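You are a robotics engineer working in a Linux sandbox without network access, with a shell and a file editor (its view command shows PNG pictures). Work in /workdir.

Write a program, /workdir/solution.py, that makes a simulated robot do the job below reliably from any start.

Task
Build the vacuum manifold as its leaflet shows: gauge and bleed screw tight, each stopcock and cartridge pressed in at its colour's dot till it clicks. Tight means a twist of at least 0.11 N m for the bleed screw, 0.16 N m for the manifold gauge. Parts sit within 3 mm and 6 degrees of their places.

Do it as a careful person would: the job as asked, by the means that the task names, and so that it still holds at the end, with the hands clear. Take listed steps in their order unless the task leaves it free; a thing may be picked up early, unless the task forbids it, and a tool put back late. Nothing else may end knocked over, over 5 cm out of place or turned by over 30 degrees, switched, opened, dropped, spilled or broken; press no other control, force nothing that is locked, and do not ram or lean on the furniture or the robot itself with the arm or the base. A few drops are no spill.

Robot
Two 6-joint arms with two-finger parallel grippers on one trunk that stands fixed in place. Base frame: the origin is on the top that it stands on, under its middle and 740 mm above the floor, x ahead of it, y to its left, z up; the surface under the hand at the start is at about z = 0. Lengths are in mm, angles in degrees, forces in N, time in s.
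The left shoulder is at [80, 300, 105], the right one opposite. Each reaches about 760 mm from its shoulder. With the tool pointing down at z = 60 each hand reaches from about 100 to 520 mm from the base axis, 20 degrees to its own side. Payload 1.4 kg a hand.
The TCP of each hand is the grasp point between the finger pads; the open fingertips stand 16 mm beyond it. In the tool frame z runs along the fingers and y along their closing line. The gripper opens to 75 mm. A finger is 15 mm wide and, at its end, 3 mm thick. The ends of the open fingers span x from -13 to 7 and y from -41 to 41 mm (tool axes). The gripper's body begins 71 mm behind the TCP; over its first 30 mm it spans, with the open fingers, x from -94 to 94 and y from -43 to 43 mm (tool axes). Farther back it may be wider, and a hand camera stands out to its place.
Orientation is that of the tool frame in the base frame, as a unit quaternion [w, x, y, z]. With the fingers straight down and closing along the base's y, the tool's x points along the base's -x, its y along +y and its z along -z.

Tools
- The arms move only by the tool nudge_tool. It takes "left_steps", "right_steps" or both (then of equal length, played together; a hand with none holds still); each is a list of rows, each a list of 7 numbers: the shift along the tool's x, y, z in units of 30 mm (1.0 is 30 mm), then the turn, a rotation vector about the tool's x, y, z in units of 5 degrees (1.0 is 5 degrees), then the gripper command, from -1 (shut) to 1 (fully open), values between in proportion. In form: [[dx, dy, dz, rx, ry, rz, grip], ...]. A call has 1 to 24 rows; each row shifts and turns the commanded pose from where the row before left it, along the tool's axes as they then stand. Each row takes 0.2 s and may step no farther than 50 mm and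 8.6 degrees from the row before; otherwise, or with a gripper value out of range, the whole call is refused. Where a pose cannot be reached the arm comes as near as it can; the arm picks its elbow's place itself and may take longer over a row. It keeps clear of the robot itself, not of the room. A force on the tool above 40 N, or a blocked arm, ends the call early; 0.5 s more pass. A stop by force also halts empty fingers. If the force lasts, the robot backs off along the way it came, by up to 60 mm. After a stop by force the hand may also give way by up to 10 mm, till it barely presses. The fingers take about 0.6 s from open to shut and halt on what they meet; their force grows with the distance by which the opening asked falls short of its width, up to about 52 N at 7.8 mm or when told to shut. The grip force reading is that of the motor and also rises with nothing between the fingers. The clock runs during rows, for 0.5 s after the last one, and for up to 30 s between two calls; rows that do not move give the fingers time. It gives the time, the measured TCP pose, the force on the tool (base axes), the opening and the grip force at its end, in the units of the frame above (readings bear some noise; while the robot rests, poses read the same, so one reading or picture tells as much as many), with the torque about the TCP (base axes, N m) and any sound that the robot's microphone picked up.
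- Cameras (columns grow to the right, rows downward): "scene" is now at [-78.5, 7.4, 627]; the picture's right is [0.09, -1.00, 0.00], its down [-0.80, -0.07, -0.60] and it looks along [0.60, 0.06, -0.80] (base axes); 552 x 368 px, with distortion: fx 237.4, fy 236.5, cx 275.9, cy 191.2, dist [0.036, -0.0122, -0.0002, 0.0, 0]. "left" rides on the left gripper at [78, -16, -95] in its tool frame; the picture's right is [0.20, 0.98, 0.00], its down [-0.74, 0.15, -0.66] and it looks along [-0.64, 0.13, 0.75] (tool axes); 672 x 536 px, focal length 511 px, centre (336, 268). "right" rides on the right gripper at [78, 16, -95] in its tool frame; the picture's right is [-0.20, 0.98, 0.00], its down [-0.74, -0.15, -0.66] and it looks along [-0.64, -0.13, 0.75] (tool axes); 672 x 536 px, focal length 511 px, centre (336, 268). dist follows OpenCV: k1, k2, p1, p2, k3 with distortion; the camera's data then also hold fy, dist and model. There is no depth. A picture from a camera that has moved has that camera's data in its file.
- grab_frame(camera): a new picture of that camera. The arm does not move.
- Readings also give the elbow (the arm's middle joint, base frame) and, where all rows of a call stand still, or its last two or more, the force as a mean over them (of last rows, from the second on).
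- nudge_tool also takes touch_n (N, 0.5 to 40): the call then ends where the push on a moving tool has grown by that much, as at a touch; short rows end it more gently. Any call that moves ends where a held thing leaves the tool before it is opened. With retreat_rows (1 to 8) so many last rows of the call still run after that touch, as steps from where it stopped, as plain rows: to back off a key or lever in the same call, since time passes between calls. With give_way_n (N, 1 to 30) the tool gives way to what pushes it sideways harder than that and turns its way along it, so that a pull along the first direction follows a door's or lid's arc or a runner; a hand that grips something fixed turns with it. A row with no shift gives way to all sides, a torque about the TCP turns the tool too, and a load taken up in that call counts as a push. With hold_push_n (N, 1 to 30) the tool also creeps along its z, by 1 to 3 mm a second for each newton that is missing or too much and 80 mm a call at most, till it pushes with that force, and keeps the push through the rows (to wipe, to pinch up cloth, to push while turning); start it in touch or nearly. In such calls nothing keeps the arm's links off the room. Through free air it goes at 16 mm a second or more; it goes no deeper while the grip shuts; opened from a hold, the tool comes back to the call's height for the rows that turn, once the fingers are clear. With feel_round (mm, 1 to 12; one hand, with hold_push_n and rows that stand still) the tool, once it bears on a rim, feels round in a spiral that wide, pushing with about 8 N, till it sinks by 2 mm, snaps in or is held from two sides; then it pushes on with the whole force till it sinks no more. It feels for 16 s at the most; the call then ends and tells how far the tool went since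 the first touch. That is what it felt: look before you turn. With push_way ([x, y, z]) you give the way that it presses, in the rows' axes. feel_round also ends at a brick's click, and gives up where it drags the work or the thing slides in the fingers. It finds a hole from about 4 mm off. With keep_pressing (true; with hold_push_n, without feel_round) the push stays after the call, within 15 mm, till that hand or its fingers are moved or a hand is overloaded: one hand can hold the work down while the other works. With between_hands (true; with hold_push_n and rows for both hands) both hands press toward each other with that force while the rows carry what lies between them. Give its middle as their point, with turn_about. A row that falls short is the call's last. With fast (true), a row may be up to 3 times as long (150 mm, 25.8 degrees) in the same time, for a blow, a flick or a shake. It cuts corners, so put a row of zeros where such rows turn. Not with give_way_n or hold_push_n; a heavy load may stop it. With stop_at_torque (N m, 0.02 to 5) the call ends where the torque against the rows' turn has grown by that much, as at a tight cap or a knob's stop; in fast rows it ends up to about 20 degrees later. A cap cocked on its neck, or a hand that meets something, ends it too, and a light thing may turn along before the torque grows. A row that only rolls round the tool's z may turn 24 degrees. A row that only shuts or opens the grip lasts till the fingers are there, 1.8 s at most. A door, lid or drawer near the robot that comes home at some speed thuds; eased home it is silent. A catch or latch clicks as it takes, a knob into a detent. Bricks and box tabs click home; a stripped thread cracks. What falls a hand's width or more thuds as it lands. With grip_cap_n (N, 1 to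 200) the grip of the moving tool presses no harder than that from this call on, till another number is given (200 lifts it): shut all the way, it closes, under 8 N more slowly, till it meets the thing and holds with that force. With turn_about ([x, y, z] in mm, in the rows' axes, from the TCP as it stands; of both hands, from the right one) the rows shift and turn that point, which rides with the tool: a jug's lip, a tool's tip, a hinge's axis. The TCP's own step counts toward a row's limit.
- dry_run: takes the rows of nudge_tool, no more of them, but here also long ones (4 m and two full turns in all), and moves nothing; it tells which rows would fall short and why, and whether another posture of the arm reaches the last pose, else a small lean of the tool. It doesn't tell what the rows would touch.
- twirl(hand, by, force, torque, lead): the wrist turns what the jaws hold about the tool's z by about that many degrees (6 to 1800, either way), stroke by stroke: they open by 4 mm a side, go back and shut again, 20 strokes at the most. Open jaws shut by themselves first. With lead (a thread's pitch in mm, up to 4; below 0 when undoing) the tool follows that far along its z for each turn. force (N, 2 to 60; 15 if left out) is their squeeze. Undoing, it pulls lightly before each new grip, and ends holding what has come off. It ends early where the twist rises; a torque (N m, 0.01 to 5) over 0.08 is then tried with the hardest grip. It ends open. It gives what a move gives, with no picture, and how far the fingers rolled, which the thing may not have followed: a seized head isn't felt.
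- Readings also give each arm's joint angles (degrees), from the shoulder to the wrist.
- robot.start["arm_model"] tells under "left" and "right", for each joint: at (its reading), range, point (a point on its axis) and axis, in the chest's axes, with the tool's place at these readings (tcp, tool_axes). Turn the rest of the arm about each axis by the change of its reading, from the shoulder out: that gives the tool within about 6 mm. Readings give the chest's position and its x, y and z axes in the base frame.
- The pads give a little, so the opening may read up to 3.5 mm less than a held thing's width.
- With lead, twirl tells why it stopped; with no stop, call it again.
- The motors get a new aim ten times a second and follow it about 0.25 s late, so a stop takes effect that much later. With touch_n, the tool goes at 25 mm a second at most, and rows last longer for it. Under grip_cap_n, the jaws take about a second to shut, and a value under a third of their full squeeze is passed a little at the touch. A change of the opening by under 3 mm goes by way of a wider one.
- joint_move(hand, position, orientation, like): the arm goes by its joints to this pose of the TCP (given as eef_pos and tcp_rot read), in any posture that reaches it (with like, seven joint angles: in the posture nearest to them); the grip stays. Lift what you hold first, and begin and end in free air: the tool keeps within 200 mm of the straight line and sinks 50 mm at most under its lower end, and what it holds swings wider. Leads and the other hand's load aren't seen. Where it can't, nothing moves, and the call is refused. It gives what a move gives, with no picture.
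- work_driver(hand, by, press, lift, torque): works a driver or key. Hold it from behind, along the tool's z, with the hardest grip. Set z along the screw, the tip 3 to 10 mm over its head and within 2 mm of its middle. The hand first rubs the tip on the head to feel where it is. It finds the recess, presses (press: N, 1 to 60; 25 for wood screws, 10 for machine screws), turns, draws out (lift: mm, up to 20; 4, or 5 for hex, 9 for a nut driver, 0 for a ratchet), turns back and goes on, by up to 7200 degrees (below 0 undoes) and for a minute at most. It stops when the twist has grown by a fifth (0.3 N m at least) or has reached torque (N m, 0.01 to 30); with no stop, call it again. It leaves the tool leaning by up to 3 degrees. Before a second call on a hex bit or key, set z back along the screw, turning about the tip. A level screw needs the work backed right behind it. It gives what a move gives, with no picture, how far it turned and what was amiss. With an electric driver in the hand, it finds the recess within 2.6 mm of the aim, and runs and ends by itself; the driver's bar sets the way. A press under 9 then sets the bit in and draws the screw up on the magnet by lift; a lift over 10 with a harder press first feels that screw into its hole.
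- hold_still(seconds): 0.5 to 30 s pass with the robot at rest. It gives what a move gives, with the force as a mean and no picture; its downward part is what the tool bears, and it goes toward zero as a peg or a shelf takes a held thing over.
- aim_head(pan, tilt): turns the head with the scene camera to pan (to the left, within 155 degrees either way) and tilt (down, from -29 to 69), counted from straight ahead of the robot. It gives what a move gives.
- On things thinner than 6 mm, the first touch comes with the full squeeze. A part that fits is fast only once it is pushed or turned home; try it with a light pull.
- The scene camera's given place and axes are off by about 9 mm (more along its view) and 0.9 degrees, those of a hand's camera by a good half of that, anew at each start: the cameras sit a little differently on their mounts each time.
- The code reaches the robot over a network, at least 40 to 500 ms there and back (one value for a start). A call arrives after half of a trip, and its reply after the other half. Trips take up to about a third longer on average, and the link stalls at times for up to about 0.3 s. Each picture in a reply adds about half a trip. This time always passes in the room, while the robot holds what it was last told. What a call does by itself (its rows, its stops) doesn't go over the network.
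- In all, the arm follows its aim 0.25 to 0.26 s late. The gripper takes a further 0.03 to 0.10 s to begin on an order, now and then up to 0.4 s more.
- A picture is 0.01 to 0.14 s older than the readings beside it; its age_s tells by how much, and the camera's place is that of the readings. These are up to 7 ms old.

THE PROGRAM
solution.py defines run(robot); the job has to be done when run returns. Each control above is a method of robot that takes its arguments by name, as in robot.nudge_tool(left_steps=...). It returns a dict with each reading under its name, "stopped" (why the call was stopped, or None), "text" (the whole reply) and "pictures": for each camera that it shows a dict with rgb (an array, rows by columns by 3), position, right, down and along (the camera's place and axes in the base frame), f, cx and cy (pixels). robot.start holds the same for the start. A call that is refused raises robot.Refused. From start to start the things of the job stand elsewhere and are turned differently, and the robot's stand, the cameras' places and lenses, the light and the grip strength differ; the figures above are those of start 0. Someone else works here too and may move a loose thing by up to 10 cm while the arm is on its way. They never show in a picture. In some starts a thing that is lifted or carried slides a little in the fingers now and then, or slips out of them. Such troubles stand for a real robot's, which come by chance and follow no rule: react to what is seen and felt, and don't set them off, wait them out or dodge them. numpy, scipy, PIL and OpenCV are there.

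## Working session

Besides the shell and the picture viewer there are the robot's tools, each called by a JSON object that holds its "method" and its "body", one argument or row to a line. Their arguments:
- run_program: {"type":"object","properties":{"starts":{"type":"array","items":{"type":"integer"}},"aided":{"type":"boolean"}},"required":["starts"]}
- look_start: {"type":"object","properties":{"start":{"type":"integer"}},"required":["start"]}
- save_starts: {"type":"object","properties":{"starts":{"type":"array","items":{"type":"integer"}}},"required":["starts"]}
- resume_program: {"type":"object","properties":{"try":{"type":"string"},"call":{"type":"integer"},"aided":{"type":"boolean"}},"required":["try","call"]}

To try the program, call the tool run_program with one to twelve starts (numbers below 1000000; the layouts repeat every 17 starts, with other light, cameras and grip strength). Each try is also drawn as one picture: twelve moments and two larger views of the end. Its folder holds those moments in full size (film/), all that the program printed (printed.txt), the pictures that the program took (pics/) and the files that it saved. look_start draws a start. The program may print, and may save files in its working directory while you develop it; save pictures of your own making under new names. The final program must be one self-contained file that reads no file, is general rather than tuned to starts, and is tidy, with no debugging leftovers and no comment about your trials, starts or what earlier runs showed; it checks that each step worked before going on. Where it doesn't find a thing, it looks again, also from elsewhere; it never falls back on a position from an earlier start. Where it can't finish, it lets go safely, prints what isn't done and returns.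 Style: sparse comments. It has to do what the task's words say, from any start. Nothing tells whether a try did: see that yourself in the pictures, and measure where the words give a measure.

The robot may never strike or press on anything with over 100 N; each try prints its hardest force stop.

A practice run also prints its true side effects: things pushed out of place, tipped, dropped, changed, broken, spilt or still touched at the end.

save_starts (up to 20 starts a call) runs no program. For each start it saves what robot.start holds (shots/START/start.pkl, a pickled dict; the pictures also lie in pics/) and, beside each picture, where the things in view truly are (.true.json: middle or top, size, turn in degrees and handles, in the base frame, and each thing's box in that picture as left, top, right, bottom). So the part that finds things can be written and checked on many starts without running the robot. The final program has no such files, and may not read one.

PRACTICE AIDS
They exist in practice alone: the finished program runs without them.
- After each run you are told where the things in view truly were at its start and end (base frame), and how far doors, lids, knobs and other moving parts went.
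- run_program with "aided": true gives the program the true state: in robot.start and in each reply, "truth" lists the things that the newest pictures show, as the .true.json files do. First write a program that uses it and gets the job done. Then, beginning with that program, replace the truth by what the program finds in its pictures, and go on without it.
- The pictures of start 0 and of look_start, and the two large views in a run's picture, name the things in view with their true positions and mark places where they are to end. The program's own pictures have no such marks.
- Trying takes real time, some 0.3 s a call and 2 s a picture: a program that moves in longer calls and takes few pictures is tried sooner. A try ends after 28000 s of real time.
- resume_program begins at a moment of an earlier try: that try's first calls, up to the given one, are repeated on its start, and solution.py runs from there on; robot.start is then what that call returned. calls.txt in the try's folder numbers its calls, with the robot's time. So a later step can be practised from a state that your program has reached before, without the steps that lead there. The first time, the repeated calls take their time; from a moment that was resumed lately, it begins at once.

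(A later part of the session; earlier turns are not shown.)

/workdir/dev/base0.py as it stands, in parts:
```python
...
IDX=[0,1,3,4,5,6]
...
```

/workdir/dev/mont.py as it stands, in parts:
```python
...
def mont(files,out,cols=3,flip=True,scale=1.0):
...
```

{"method": "run_program", "body": {
  "starts": [0,3,7,10],
  "aided": true
}}

```text
start 0: the program ran to its end; ended at 392 s after 328 calls; force stops 0; side effects: none; picture: runs/005_start0/film.png
truly, at the start (base frame, mm): manifold base middle [305.0, -50.0, 9.0], turned -85.0 degrees; vial insert middle [210.0, -82.0, 9.0], turned -96.0 degrees; amber vial middle [286.0, 241.0, 32.0], turned -87.0 degrees; amber vial middle [289.0, 189.0, 32.0], turned -87.0 degrees; amber vial middle [334.0, 244.0, 32.0], turned -87.0 degrees; amber vial middle [336.0, 192.0, 32.0], turned -87.0 degrees; manifold chamber middle [515.0, 83.0, 37.0], turned -86.0 degrees; manifold lid middle [428.0, 7.0, 9.0], turned -89.0 degrees; bleed screw middle [222.0, 238.0, 26.0], turned -87.0 degrees; manifold gauge middle [225.0, 186.0, 33.0], turned -87.0 degrees; red stopcock middle [375.0, -288.0, 31.0], turned -114.0 degrees; yellow stopcock middle [295.0, -251.0, 31.0], turned -114.0 degrees; green stopcock middle [415.0, -306.0, 31.0], turned -114.0 degrees; blue stopcock middle [335.0, -270.0, 31.0], turned -114.0 degrees; red cartridge middle [319.0, -315.0, 40.0], turned -114.0 degrees; yellow cartridge middle [399.0, -351.0, 40.0], turned -114.0 degrees
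truly, at the end (base frame, mm): manifold base middle [305.0, -50.0, 9.0], turned -85.0 degrees; vial insert middle [210.0, -82.0, 9.0], turned -96.0 degrees; amber vial middle [286.0, 241.0, 32.0], turned -87.0 degrees; amber vial middle [289.0, 189.0, 32.0], turned -87.0 degrees; amber vial middle [334.0, 244.0, 32.0], turned -87.0 degrees; amber vial middle [336.0, 192.0, 32.0], turned -87.0 degrees; manifold chamber middle [515.0, 83.0, 37.0], turned -86.0 degrees; manifold lid middle [428.0, 7.0, 9.0], turned -89.0 degrees; bleed screw middle [222.0, 238.0, 26.0], turned -87.0 degrees; manifold gauge middle [225.0, 186.0, 33.0], turned -87.0 degrees; red stopcock middle [375.0, -288.0, 31.0], turned -114.0 degrees; yellow stopcock middle [295.0, -251.0, 31.0], turned -114.0 degrees; green stopcock middle [415.0, -306.0, 31.0], turned -114.0 degrees; blue stopcock middle [335.0, -270.0, 31.0], turned -114.0 degrees; red cartridge middle [319.0, -315.0, 40.0], turned -114.0 degrees; yellow cartridge middle [399.0, -351.0, 40.0], turned -114.0 degrees
[0.6, 25.4, 0.0, 76.6, 78.8, 89.5, 0.7]
left_elbow: [194.6, 296.6, 344.7]
right_eef_pos: [341.1, -280.5, 150.6]
right_tcp_rot: [0.085, -0.001, 0.996, 0.004]
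right_ft_force: [1.5, 0.0, 0.5]
right_wrist_torque: [0.06, 0.04, 0.01]
right_gripper_width: 75.2
right_gripper_force: 0.2
right_joint angles: [3.6, 2.9, 0.0, 94.9, 72.4, 90.2, 3.4]
right_elbow: [91.5, -299.2, 368.9]
chest position: [-0.2, -0.1, 104.9]
chest axes: [[1.0, 0.0, 0.0], [0.0, 1.0, 0.0], [0.0, 0.0, 1.0]]
head pan, tilt: [5.2, 53.0]
[3.5, 2.6, 0.0, 94.6, 72.9, 90.0, 3.3]
left_elbow: [92.9, 300.5, 366.8]
right_eef_pos: [348.3, -281.2, 155.1]
right_tcp_rot: [0.107, -0.007, 0.994, 0.011]
right_ft_force: [0.9, 1.2, 0.2]
right_wrist_torque: [-0.02, 0.01, -0.03]
right_gripper_width: 74.7
right_gripper_force: 0.0
right_joint angles: [3.0, 2.1, 0.0, 94.7, 70.8, 89.3, 2.2]
right_elbow: [89.1, -299.8, 367.2]
chest position: [-0.2, -0.1, 104.9]
chest axes: [[1.0, 0.0, 0.0], [0.0, 1.0, 0.0], [0.0, 0.0, 1.0]]
head pan, tilt: [5.2, 53.0]

start 3: the program ran to its end; ended at 347 s after 330 calls; force stops 0; side effects: none; picture: runs/005_start3/film.png
truly, at the start (base frame, mm): manifold base middle [297.0, 13.0, 9.0], turned -89.0 degrees; vial insert middle [170.0, -12.0, 9.0], turned -85.0 degrees; amber vial middle [330.0, 324.0, 32.0], turned -63.0 degrees; amber vial middle [354.0, 277.0, 32.0], turned -63.0 degrees; amber vial middle [373.0, 345.0, 32.0], turned -63.0 degrees; amber vial middle [397.0, 299.0, 32.0], turned -63.0 degrees; manifold chamber middle [504.0, 15.0, 37.0], turned -87.0 degrees; manifold lid middle [405.0, 11.0, 9.0], turned -98.0 degrees; bleed screw middle [273.0, 295.0, 26.0], turned -63.0 degrees; manifold gauge middle [297.0, 248.0, 33.0], turned -63.0 degrees; red stopcock middle [317.0, -232.0, 31.0], turned -75.0 degrees; yellow stopcock middle [232.0, -255.0, 31.0], turned -75.0 degrees; green stopcock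 middle [359.0, -221.0, 31.0], turned -75.0 degrees; blue stopcock middle [274.0, -244.0, 31.0], turned -75.0 degrees; red cartridge middle [291.0, -289.0, 40.0], turned -75.0 degrees; yellow cartridge middle [376.0, -266.0, 40.0], turned -75.0 degrees
truly, at the end (base frame, mm): manifold base middle [297.0, 13.0, 9.0], turned -89.0 degrees; vial insert middle [170.0, -12.0, 9.0], turned -85.0 degrees; amber vial middle [330.0, 324.0, 32.0], turned -63.0 degrees; amber vial middle [354.0, 277.0, 32.0], turned -63.0 degrees; amber vial middle [373.0, 345.0, 32.0], turned -63.0 degrees; amber vial middle [397.0, 299.0, 32.0], turned -63.0 degrees; manifold chamber middle [504.0, 15.0, 37.0], turned -87.0 degrees; manifold lid middle [405.0, 11.0, 9.0], turned -98.0 degrees; bleed screw middle [273.0, 295.0, 26.0], turned -63.0 degrees; manifold gauge middle [297.0, 248.0, 33.0], turned -63.0 degrees; red stopcock middle [317.0, -232.0, 31.0], turned -75.0 degrees; yellow stopcock middle [232.0, -255.0, 31.0], turned -75.0 degrees; green stopcock middle [359.0, -221.0, 31.0], turned -75.0 degrees; blue stopcock middle [274.0, -244.0, 31.0], turned -75.0 degrees; red cartridge middle [291.0, -289.0, 40.0], turned -75.0 degrees; yellow cartridge middle [376.0, -266.0, 40.0], turned -75.0 degrees
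0.6, 25.3, 0.0, 76.3, 79.1, 89.6, 0.6]
left_elbow: [192.4, 297.4, 343.8]
right_eef_pos: [340.3, -280.5, 150.0]
right_tcp_rot: [0.086, -0.001, 0.996, 0.002]
right_ft_force: [1.1, -0.8, 1.5]
right_wrist_torque: [0.04, 0.04, 0.02]
right_gripper_width: 74.8
right_gripper_force: 0.0
right_joint angles: [3.7, 2.7, 0.0, 95.2, 72.3, 90.4, 3.5]
right_elbow: [93.1, -300.2, 369.9]
chest position: [-0.0, 0.1, 104.9]
chest axes: [[1.0, 0.0, 0.0], [0.0, 1.0, 0.0], [0.0, 0.0, 1.0]]
head pan, tilt: [-4.8, 53.1]
6, 2.6, 0.0, 94.9, 72.5, 90.4, 3.3]
left_elbow: [93.2, 298.7, 371.6]
right_eef_pos: [347.2, -280.4, 156.5]
right_tcp_rot: [0.107, -0.004, 0.994, 0.011]
right_ft_force: [-0.1, -0.4, -0.3]
right_wrist_torque: [-0.03, 0.01, -0.02]
right_gripper_width: 75.2
right_gripper_force: 0.0
right_joint angles: [3.2, 2.0, 0.0, 94.6, 71.1, 89.4, 2.8]
right_elbow: [90.9, -298.5, 365.3]
chest position: [-0.0, 0.1, 104.9]
chest axes: [[1.0, 0.0, 0.0], [0.0, 1.0, 0.0], [0.0, 0.0, 1.0]]
head pan, tilt: [-4.8, 53.1]

start 7: the program ran to its end; ended at 398 s after 330 calls; force stops 0; side effects: none; picture: runs/005_start7/film.png
truly, at the start (base frame, mm): manifold base middle [314.0, -4.0, 9.0], turned -91.0 degrees; vial insert middle [189.0, 33.0, 9.0], turned -81.0 degrees; amber vial middle [385.0, 273.0, 32.0], turned -104.0 degrees; amber vial middle [372.0, 223.0, 32.0], turned -104.0 degrees; amber vial middle [431.0, 261.0, 32.0], turned -104.0 degrees; amber vial middle [418.0, 211.0, 32.0], turned -104.0 degrees; manifold chamber middle [506.0, 3.0, 37.0], turned -80.0 degrees; manifold lid middle [412.0, -8.0, 9.0], turned -91.0 degrees; bleed screw middle [323.0, 289.0, 26.0], turned -104.0 degrees; manifold gauge middle [310.0, 239.0, 33.0], turned -104.0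 degrees; red stopcock middle [292.0, -275.0, 31.0], turned -55.0 degrees; yellow stopcock middle [220.0, -326.0, 31.0], turned -55.0 degrees; green stopcock middle [328.0, -249.0, 31.0], turned -55.0 degrees; blue stopcock middle [256.0, -300.0, 31.0], turned -55.0 degrees; red cartridge middle [287.0, -337.0, 40.0], turned -55.0 degrees; yellow cartridge middle [359.0, -286.0, 40.0], turned -55.0 degrees
truly, at the end (base frame, mm): manifold base middle [314.0, -4.0, 9.0], turned -91.0 degrees; vial insert middle [189.0, 33.0, 9.0], turned -81.0 degrees; amber vial middle [385.0, 273.0, 32.0], turned -104.0 degrees; amber vial middle [372.0, 223.0, 32.0], turned -104.0 degrees; amber vial middle [431.0, 261.0, 32.0], turned -104.0 degrees; amber vial middle [418.0, 211.0, 32.0], turned -104.0 degrees; manifold chamber middle [506.0, 3.0, 37.0], turned -80.0 degrees; manifold lid middle [412.0, -8.0, 9.0], turned -91.0 degrees; bleed screw middle [323.0, 289.0, 26.0], turned -104.0 degrees; manifold gauge middle [310.0, 239.0, 33.0], turned -104.0 degrees; red stopcock middle [292.0, -275.0, 31.0], turned -55.0 degrees; yellow stopcock middle [220.0, -326.0, 31.0], turned -55.0 degrees; green stopcock middle [328.0, -249.0, 31.0], turned -55.0 degrees; blue stopcock middle [256.0, -300.0, 31.0], turned -55.0 degrees; red cartridge middle [287.0, -337.0, 40.0], turned -55.0 degrees; yellow cartridge middle [359.0, -286.0, 40.0], turned -55.0 degrees
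 [0.6, 25.3, 0.0, 76.4, 79.4, 89.6, 0.5]
left_elbow: [192.9, 300.6, 346.7]
right_eef_pos: [341.1, -280.6, 154.0]
right_tcp_rot: [0.088, -0.001, 0.996, 0.005]
right_ft_force: [0.1, -1.2, 0.9]
right_wrist_torque: [0.0, 0.0, 0.04]
right_gripper_width: 74.9
right_gripper_force: 0.0
right_joint angles: [3.5, 2.7, 0.0, 94.4, 72.8, 90.1, 3.3]
right_elbow: [94.3, -299.2, 370.3]
chest position: [-0.2, 0.1, 105.1]
chest axes: [[1.0, 0.0, 0.0], [0.0, 1.0, 0.0], [0.0, 0.0, 1.0]]
head pan, tilt: [-4.0, 54.7]
: [3.5, 2.6, 0.0, 94.8, 72.6, 90.2, 3.3]
left_elbow: [90.1, 297.3, 369.5]
right_eef_pos: [347.7, -282.0, 156.2]
right_tcp_rot: [0.11, 0.008, 0.994, 0.012]
right_ft_force: [0.4, -0.8, 0.2]
right_wrist_torque: [-0.01, 0.0, -0.02]
right_gripper_width: 75.1
right_gripper_force: 0.0
right_joint angles: [2.7, 1.8, 0.0, 94.9, 70.7, 89.3, 3.6]
right_elbow: [88.3, -297.2, 367.7]
chest position: [-0.2, 0.1, 105.1]
chest axes: [[1.0, 0.0, 0.0], [0.0, 1.0, 0.0], [0.0, 0.0, 1.0]]
head pan, tilt: [-4.0, 54.7]

start 10: the program ran to its end; ended at 362 s after 327 calls; force stops 0; side effects: none; picture: runs/005_start10/film.png
truly, at the start (base frame, mm): manifold base middle [253.0, 30.0, 9.0], turned -88.0 degrees; vial insert middle [139.0, -48.0, 9.0], turned -80.0 degrees; amber vial middle [275.0, 324.0, 32.0], turned -53.0 degrees; amber vial middle [306.0, 283.0, 32.0], turned -53.0 degrees; amber vial middle [313.0, 353.0, 32.0], turned -53.0 degrees; amber vial middle [344.0, 312.0, 32.0], turned -53.0 degrees; manifold chamber middle [459.0, -77.0, 37.0], turned -90.0 degrees; manifold lid middle [361.0, 33.0, 9.0], turned -92.0 degrees; bleed screw middle [224.0, 285.0, 26.0], turned -53.0 degrees; manifold gauge middle [256.0, 244.0, 33.0], turned -53.0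 degrees; red stopcock middle [312.0, -174.0, 31.0], turned -105.0 degrees; yellow stopcock middle [227.0, -151.0, 31.0], turned -105.0 degrees; green stopcock middle [354.0, -185.0, 31.0], turned -105.0 degrees; blue stopcock middle [269.0, -162.0, 31.0], turned -105.0 degrees; red cartridge middle [261.0, -210.0, 40.0], turned -105.0 degrees; yellow cartridge middle [347.0, -232.0, 40.0], turned -105.0 degrees
truly, at the end (base frame, mm): manifold base middle [253.0, 30.0, 9.0], turned -88.0 degrees; vial insert middle [139.0, -48.0, 9.0], turned -80.0 degrees; amber vial middle [275.0, 324.0, 32.0], turned -53.0 degrees; amber vial middle [306.0, 283.0, 32.0], turned -53.0 degrees; amber vial middle [313.0, 353.0, 32.0], turned -53.0 degrees; amber vial middle [344.0, 312.0, 32.0], turned -53.0 degrees; manifold chamber middle [459.0, -77.0, 37.0], turned -90.0 degrees; manifold lid middle [361.0, 33.0, 9.0], turned -92.0 degrees; bleed screw middle [224.0, 285.0, 26.0], turned -53.0 degrees; manifold gauge middle [256.0, 244.0, 33.0], turned -53.0 degrees; red stopcock middle [312.0, -174.0, 31.0], turned -105.0 degrees; yellow stopcock middle [227.0, -151.0, 31.0], turned -105.0 degrees; green stopcock middle [354.0, -185.0, 31.0], turned -105.0 degrees; blue stopcock middle [269.0, -162.0, 31.0], turned -105.0 degrees; red cartridge middle [261.0, -210.0, 40.0], turned -105.0 degrees; yellow cartridge middle [347.0, -232.0, 40.0], turned -105.0 degrees
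[0.6, 25.2, 0.0, 76.7, 79.2, 89.5, 0.5]
left_elbow: [191.6, 297.9, 347.2]
right_eef_pos: [340.3, -280.6, 152.6]
right_tcp_rot: [0.085, -0.001, 0.996, 0.003]
right_ft_force: [1.3, -0.2, 1.1]
right_wrist_torque: [-0.01, 0.01, 0.01]
right_gripper_width: 75.0
right_gripper_force: 0.1
right_joint angles: [3.5, 2.7, 0.0, 94.7, 72.8, 90.2, 3.4]
right_elbow: [92.6, -301.1, 368.0]
chest position: [0.1, 0.0, 104.9]
chest axes: [[1.0, 0.0, 0.0], [0.0, 1.0, 0.0], [0.0, 0.0, 1.0]]
head pan, tilt: [5.8, 53.6]
s: [3.6, 2.6, 0.0, 94.8, 72.5, 90.2, 3.3]
left_elbow: [94.6, 295.8, 369.9]
right_eef_pos: [347.5, -279.5, 154.7]
right_tcp_rot: [0.107, -0.002, 0.994, 0.01]
right_ft_force: [-0.4, 0.2, 0.0]
right_wrist_torque: [0.01, -0.01, 0.01]
right_gripper_width: 74.8
right_gripper_force: 0.1
right_joint angles: [3.4, 2.0, 0.0, 94.9, 70.7, 89.6, 3.2]
right_elbow: [88.1, -297.1, 367.4]
chest position: [0.1, 0.0, 104.9]
chest axes: [[1.0, 0.0, 0.0], [0.0, 1.0, 0.0], [0.0, 0.0, 1.0]]
head pan, tilt: [5.8, 53.6]
```

```bash
ls /workdir/runs/*; df -h /workdir
```

```text
/workdir/runs/002_start1:
pics

/workdir/runs/003_start0:
calls.txt
film
film.png
pics
printed.txt
solution.py

/workdir/runs/004_start0:
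calls.txt
film
film.png
log.pkl
pics
printed.txt
solution.py

/workdir/runs/005_start0:
calls.txt
film
film.png
log.pkl
pics
printed.txt
solution.py

/workdir/runs/005_start10:
calls.txt
film
film.png
log.pkl
pics
printed.txt
solution.py

/workdir/runs/005_start3:
calls.txt
film
film.png
log.pkl
pics
printed.txt
solution.py

/workdir/runs/005_start7:
calls.txt
film
film.png
log.pkl
pics
printed.txt
solution.py
Filesystem      Size  Used Avail Use% Mounted on
/dev/vda        252G  1.7G   80G   3% /
```

```bash
cd /workdir && cat > dev/an1.py <<'EOF'
exec(open('dev/base0.py').read())
import matplotlib
EOF
python3 -c "import matplotlib" ; cat > dev/an1.py <<'EOF'
exec(open('dev/base0.py').read())
np.set_printoptions(precision=2,suppress=True,linewidth=200)
for s in [0,7]:
    D=pickle.load(open(f'runs/005_start{s}/log.pkl','rb'))
    for side in ['right','left']:
        L=[l for l in D['log'] if l['side']==side and l['tag']!='pic']
        q=np.array([np.array(l['r'][side+'_joint angles'])[IDX] for l in L]); qc=np.array([l['qc'] for l in L])
        e=q-qc; dq=np.vstack([np.zeros(6),np.diff(qc,axis=0)])
        go=np.array([l['tag']=='go' for l in L])
        print(s,side)
        for j in range(6):
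            a=e[go&(dq[:,j]>3),j]; b=e[go&(dq[:,j]<-3),j]
            st=[i for i,l in enumerate(L) if l['tag']=='step%d'%j]
            print(' j',j,'up %.2f+-%.2f down %.2f+-%.2f'%(a.mean(),a.std(),b.mean(),b.std()),' steps',e[st,j])
EOF
python3 dev/an1.py
```

```text
0 right
 j 0 up -0.31+-0.13 down 0.19+-0.07  steps [ 0.07 -0.18 -0.23 -0.48 -0.43 -0.28 -0.23  0.02 -0.03 -0.08 -0.03  0.02 -0.03]
 j 1 up -0.68+-0.23 down 0.77+-0.19  steps [-0.12 -0.37 -0.42 -0.47 -0.42 -0.07  0.18  0.33  0.58  0.83  1.08  0.93  0.88]
 j 2 up -0.47+-0.19 down 0.63+-0.32  steps [-0.34 -0.49 -0.34 -0.29 -0.54 -0.39 -0.14  0.11  0.36  0.41  0.66  0.21  0.46]
 j 3 up -0.34+-0.23 down 0.38+-0.14  steps [-0.36 -0.56 -0.76 -0.06 -0.56 -0.06  0.14  0.34  0.14  0.54  0.34  0.44  0.24]
 j 4 up -0.47+-0.13 down 0.34+-0.10  steps [-0.27 -0.67 -0.57 -0.47 -0.47 -0.07  0.23  0.63  0.53  0.43  0.33  0.23  0.63]
 j 5 up -0.41+-0.15 down 0.29+-0.13  steps [-0.52 -0.92 -0.92 -0.62 -0.52 -0.12  0.18  0.28  0.08  0.18 -0.02  0.18 -0.12]
0 left
 j 0 up -0.29+-0.05 down 0.19+-0.17  steps [-0.04 -0.19 -0.24 -0.29 -0.24 -0.09 -0.04  0.11  0.06  0.11  0.36  0.41  0.46]
 j 1 up -0.65+-0.21 down 0.70+-0.27  steps [-0.43 -0.68 -0.53 -0.38 -0.63 -0.38 -0.13  0.12  0.37  0.52  0.77  0.52  0.77]
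 j 2 up -0.37+-0.22 down 0.66+-0.33  steps [-0.13 -0.38 -0.13 -0.18 -0.23  0.02  0.17  0.42  0.67  0.62  0.57  0.52  0.77]
 j 3 up -0.48+-0.26 down 0.19+-0.23  steps [-0.36 -0.76 -0.66 -0.66 -0.66 -0.16  0.34  0.34  0.44  0.24  0.14  0.14  0.14]
 j 4 up -0.53+-0.17 down 0.41+-0.15  steps [-0.17 -0.47 -0.57 -0.57 -0.67 -0.27  0.03  0.43  0.43  0.33  0.33  0.33  0.33]
 j 5 up -0.41+-0.20 down 0.36+-0.18  steps [-0.23 -0.63 -0.43 -0.23 -0.73 -0.23  0.17  0.37  0.57  0.37  0.37  0.57  0.47]
7 right
 j 0 up -0.68+-0.47 down 0.14+-0.43  steps [-0.44 -0.69 -0.84 -0.79 -0.74 -0.59 -0.44 -0.29 -0.24 -0.19 -0.14 -0.19 -0.14]
 j 1 up -0.49+-0.33 down 0.67+-0.49  steps [-0.81 -0.46 -0.71 -0.56 -0.81 -0.56 -0.31 -0.06  0.19  0.44  0.69  0.44  0.69]
 j 2 up -0.62+-0.41 down 0.16+-0.45  steps [-0.36 -0.41 -0.56 -0.21 -0.46 -0.21  0.04  0.19  0.34  0.49  0.44  0.49  0.44]
 j 3 up -0.35+-0.28 down 0.34+-0.30  steps [-0.36 -0.26 -0.46 -0.66 -0.26  0.14  0.14  0.64  0.64  0.64  0.64  0.64  0.54]
 j 4 up -0.28+-0.14 down 0.53+-0.14  steps [-0.37 -0.37 -0.47 -0.17 -0.37  0.03  0.33  0.83  0.63  0.53  0.43  0.43  0.23]
 j 5 up -0.03+-0.44 down 1.01+-0.52  steps [0.47 0.07 0.07 0.37 0.37 0.67 1.07 1.27 1.07 1.37 1.17 1.47 1.27]
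7 left
 j 0 up -0.35+-0.05 down 0.22+-0.08  steps [ 0.07 -0.08 -0.23 -0.18 -0.33 -0.08 -0.13  0.12  0.27  0.42  0.37  0.12  0.27]
 j 1 up -0.76+-0.24 down 0.67+-0.25  steps [-0.62 -0.57 -0.42 -0.67 -0.42 -0.17 -0.02  0.23  0.48  0.73  0.48  0.73  0.58]
 j 2 up -0.57+-0.18 down 0.69+-0.37  steps [-0.33 -0.58 -0.63 -0.68 -0.63 -0.38 -0.13  0.12  0.37  0.32  0.57  0.22  0.47]
 j 3 up -0.35+-0.23 down 0.62+-0.11  steps [-0.26 -0.36 -0.36 -0.46 -0.46  0.04  0.54  0.64  0.74  0.54  0.74  0.74  0.84]
 j 4 up -0.44+-0.13 down 0.39+-0.09  steps [-0.27 -0.57 -0.37 -0.27 -0.67 -0.17  0.23  0.13  0.43  0.33  0.53  0.23  0.43]
 j 5 up -0.51+-0.18 down 0.27+-0.11  steps [-0.42 -0.72 -0.62 -0.52 -0.82 -0.32  0.08  0.38  0.48  0.08  0.18  0.38  0.08]Traceback (most recent call last):
  File "<string>", line 1, in <module>
    import matplotlib
ModuleNotFoundError: No module named 'matplotlib'
```

```bash
cd /workdir && cat > dev/data.py <<'EOF'
import pickle,cv2,numpy as np
def load(s,run='005'):
    D=pickle.load(open(f'/workdir/runs/{run}_start{s}/log.pkl','rb'))
    P=[]
    for i,l in enumerate(D['log']):
        if l['tag']=='pic':
            l['pic']['rgb']=cv2.imdecode(l['pic']['rgb'],1); l['prev']=D['log'][i-1]; l['i']=i
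            l['hist']=[x for x in D['log'][:i] if x['tag']!='pic' and x['side']==l['side']]
            P.append(l)
    return D,P
EOF
python3 - <<'EOF'
import sys; sys.path.insert(0,'dev')
from data import *; from mont import mont
D,P=load(3)
ims=[]
for i,l in enumerate(P[:36]):
    a=l['pic']['rgb'][::-1,::-1,::-1].copy(); cv2.putText(a,str(i),(5,60),0,2,(0,255,255),3); ims.append(a)
mont(ims,'v/a.png',7,False,0.4)
EOF
```

```text
(no output)
```

View /workdir/v/a.png

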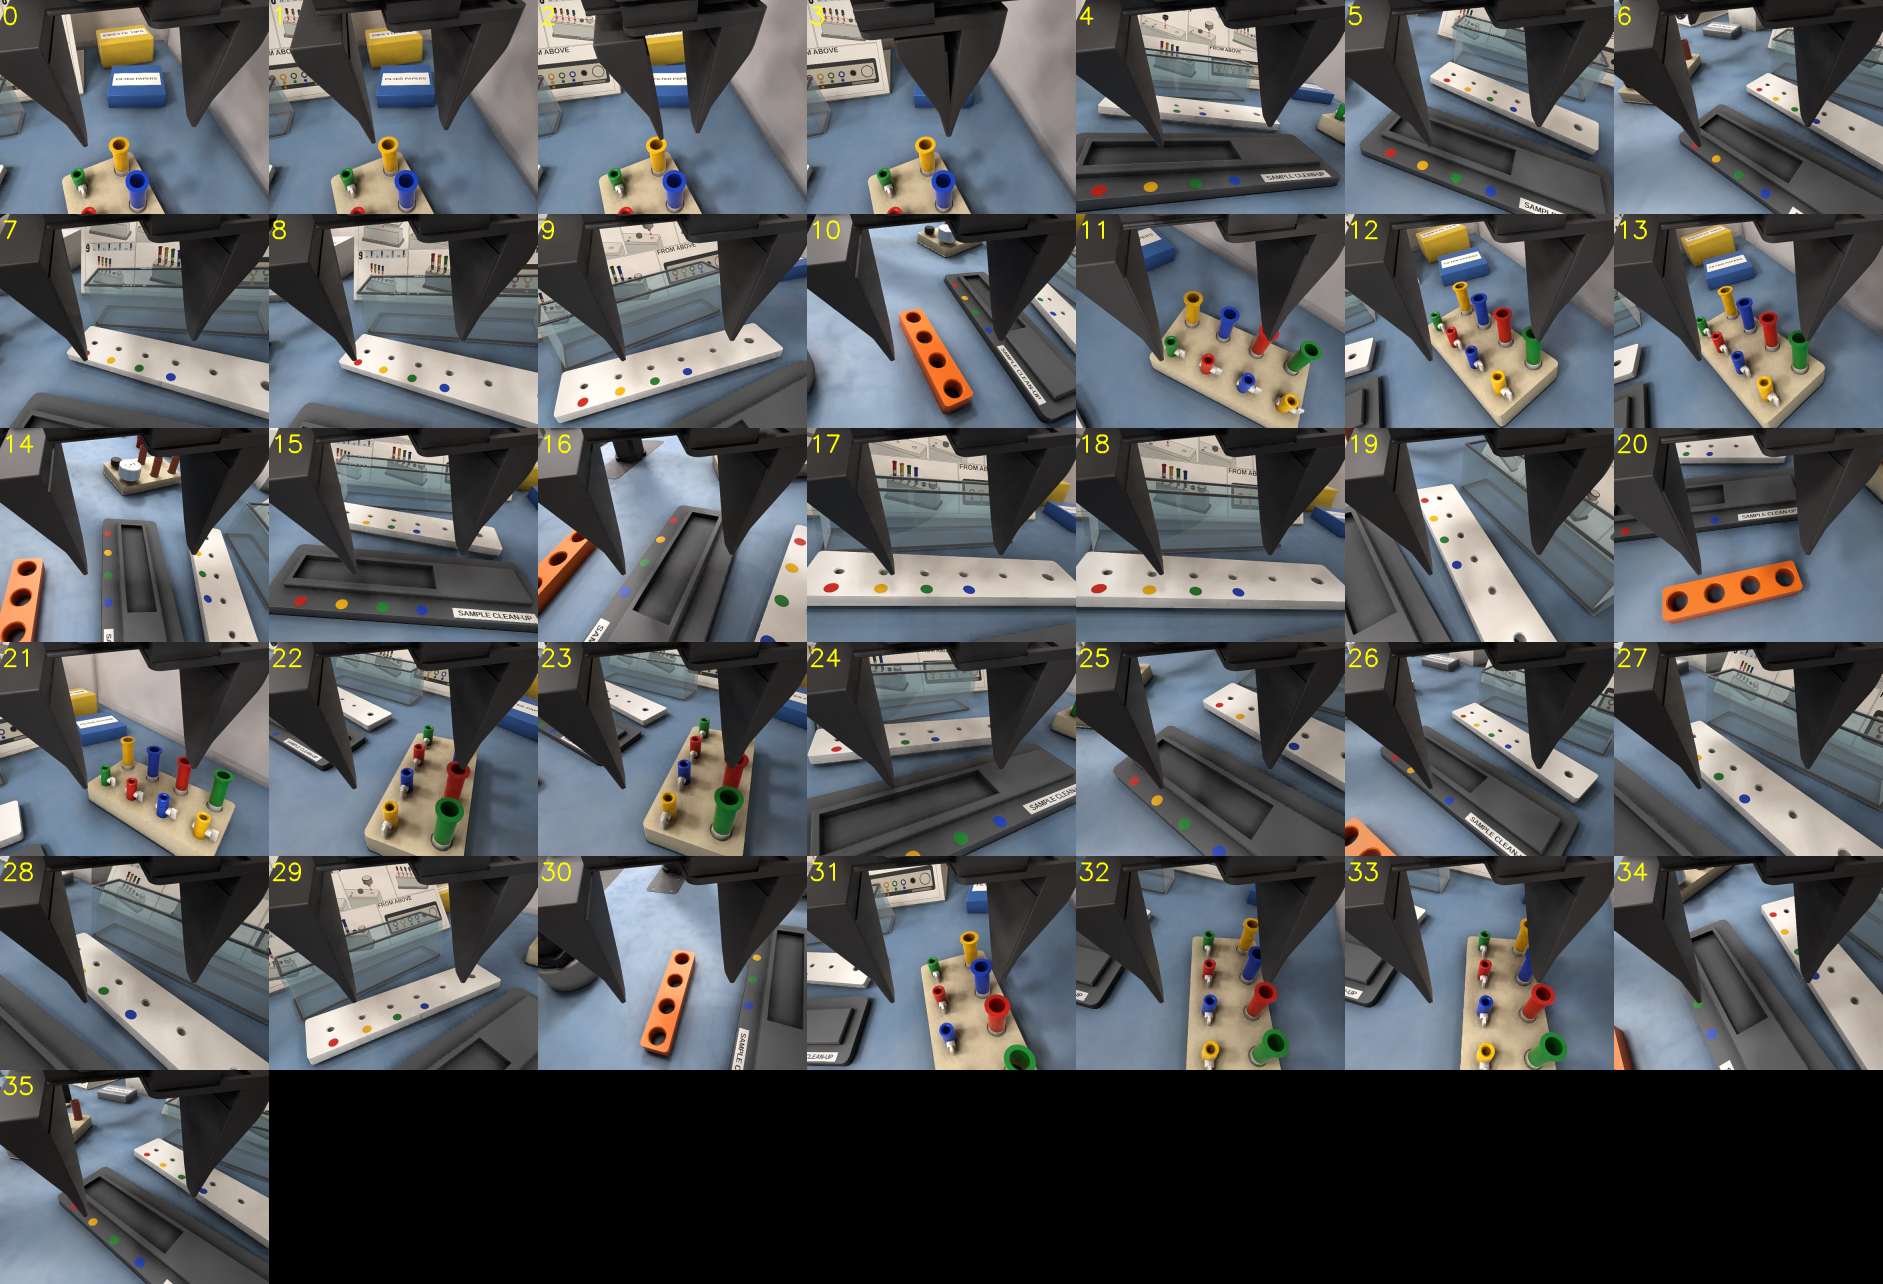

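```bash
cd /workdir && python3 - <<'EOF'
import sys; sys.path.insert(0,'dev')
from data import *; from mont import mont
D,P=load(3)
def cr(i,x,y,w=200,h=150,g=0.7,P=P):
    a=P[i]['pic']['rgb'][::-1,::-1,::-1][y:y+h,x:x+w]
    return (255*(cv2.resize(a,(600,450),interpolation=cv2.INTER_CUBIC)/255.)**g).astype(np.uint8)
a=cv2.imread('runs/004_start0/pics/054_right.png')[::-1,::-1]
b=cv2.imread('runs/004_start0/pics/037_right.png')[::-1,::-1]
c=cv2.imread('runs/004_start0/pics/083_left.png')[::-1,::-1]
z=lambda a,x,y,w,h,g=1:(255*(cv2.resize(a[y:y+h,x:x+w],(600,450),interpolation=cv2.INTER_CUBIC)/255.)**g).astype(np.uint8)
ims=[cr(4,480,320,192,144,.55),cr(4,0,330,200,150,.55),z(c,210,340,200,150,.55),z(b,390,380,200,150,1.5),z(b,200,200,160,120,1.5),cr(10,290,350,200,150),z(a,170,400,120,90),cr(22,240,380,200,150),cr(21,230,280,240,180)]
mont(ims,'v/a.png',3,False)
EOF
```

```text
(no output)
```

View /workdir/v/a.png

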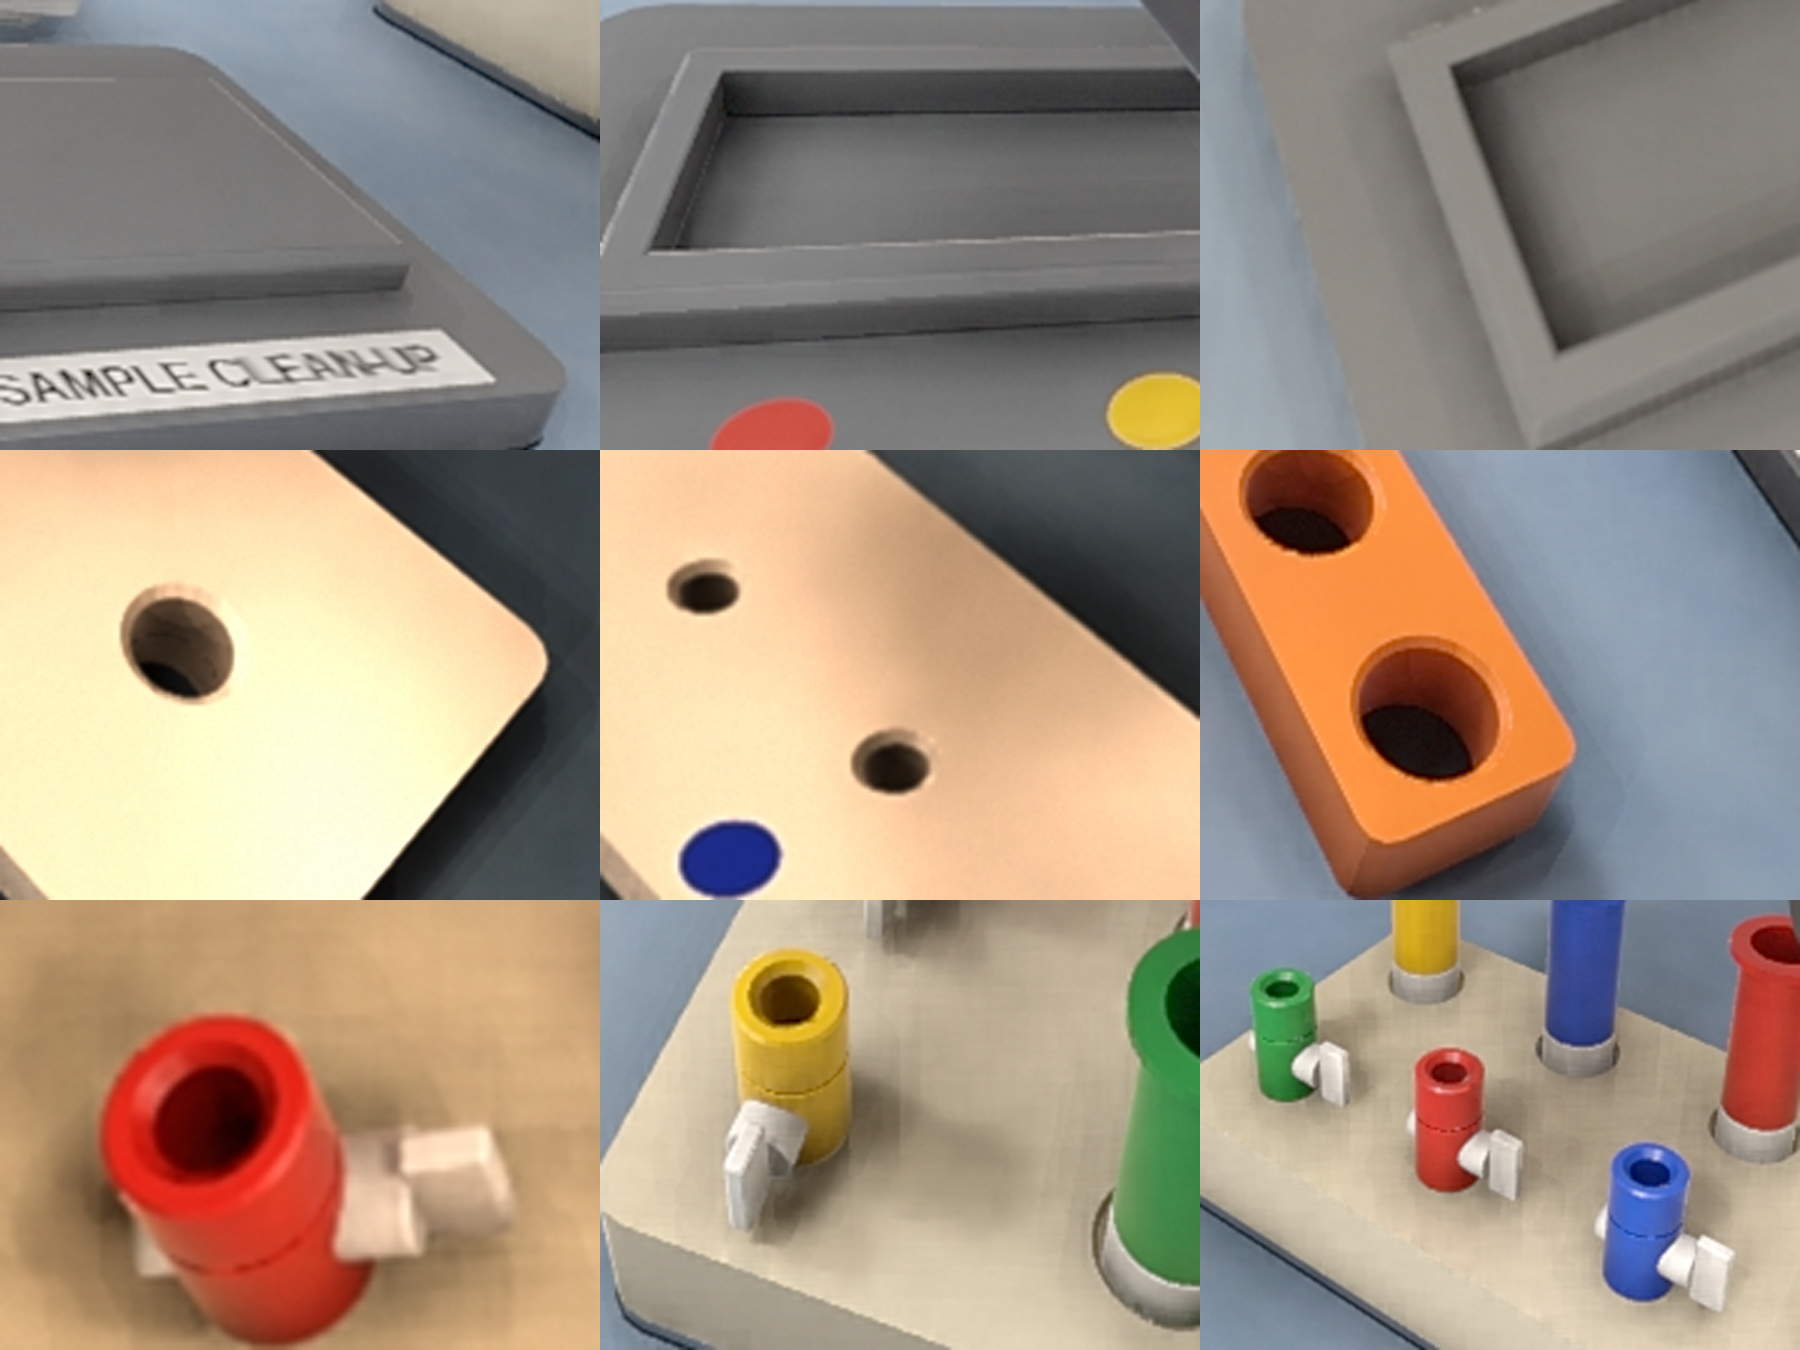

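```bash
cd /workdir && python3 - <<'EOF'
import sys; sys.path.insert(0,'dev')
from data import *; from mont import mont
D,P=load(3)
ims=[]
for i in [0,2,3,36,38,39]:
    a=P[i]['pic']['rgb'][:,:,::-1][130:].copy(); print(P[i]['w'],P[i]['side'])
    a=(255*np.clip(a/130.,0,1)**0.8).astype(np.uint8)
    for x in range(0,672,100): cv2.line(a,(x,0),(x,6),(0,0,255)); cv2.putText(a,str(x),(x+2,18),0,.4,(0,0,255))
    for y in range(200,536,50): cv2.line(a,(0,y-130),(6,y-130),(0,0,255)); cv2.putText(a,str(y),(8,y-126),0,.4,(0,0,255))
    ims.append(a)
mont(ims,'v/a.png',3,False)
EOF
```

```text
74.8 right
22.9 right
0.1 right
75.0 left
23.4 left
0.1 left
```

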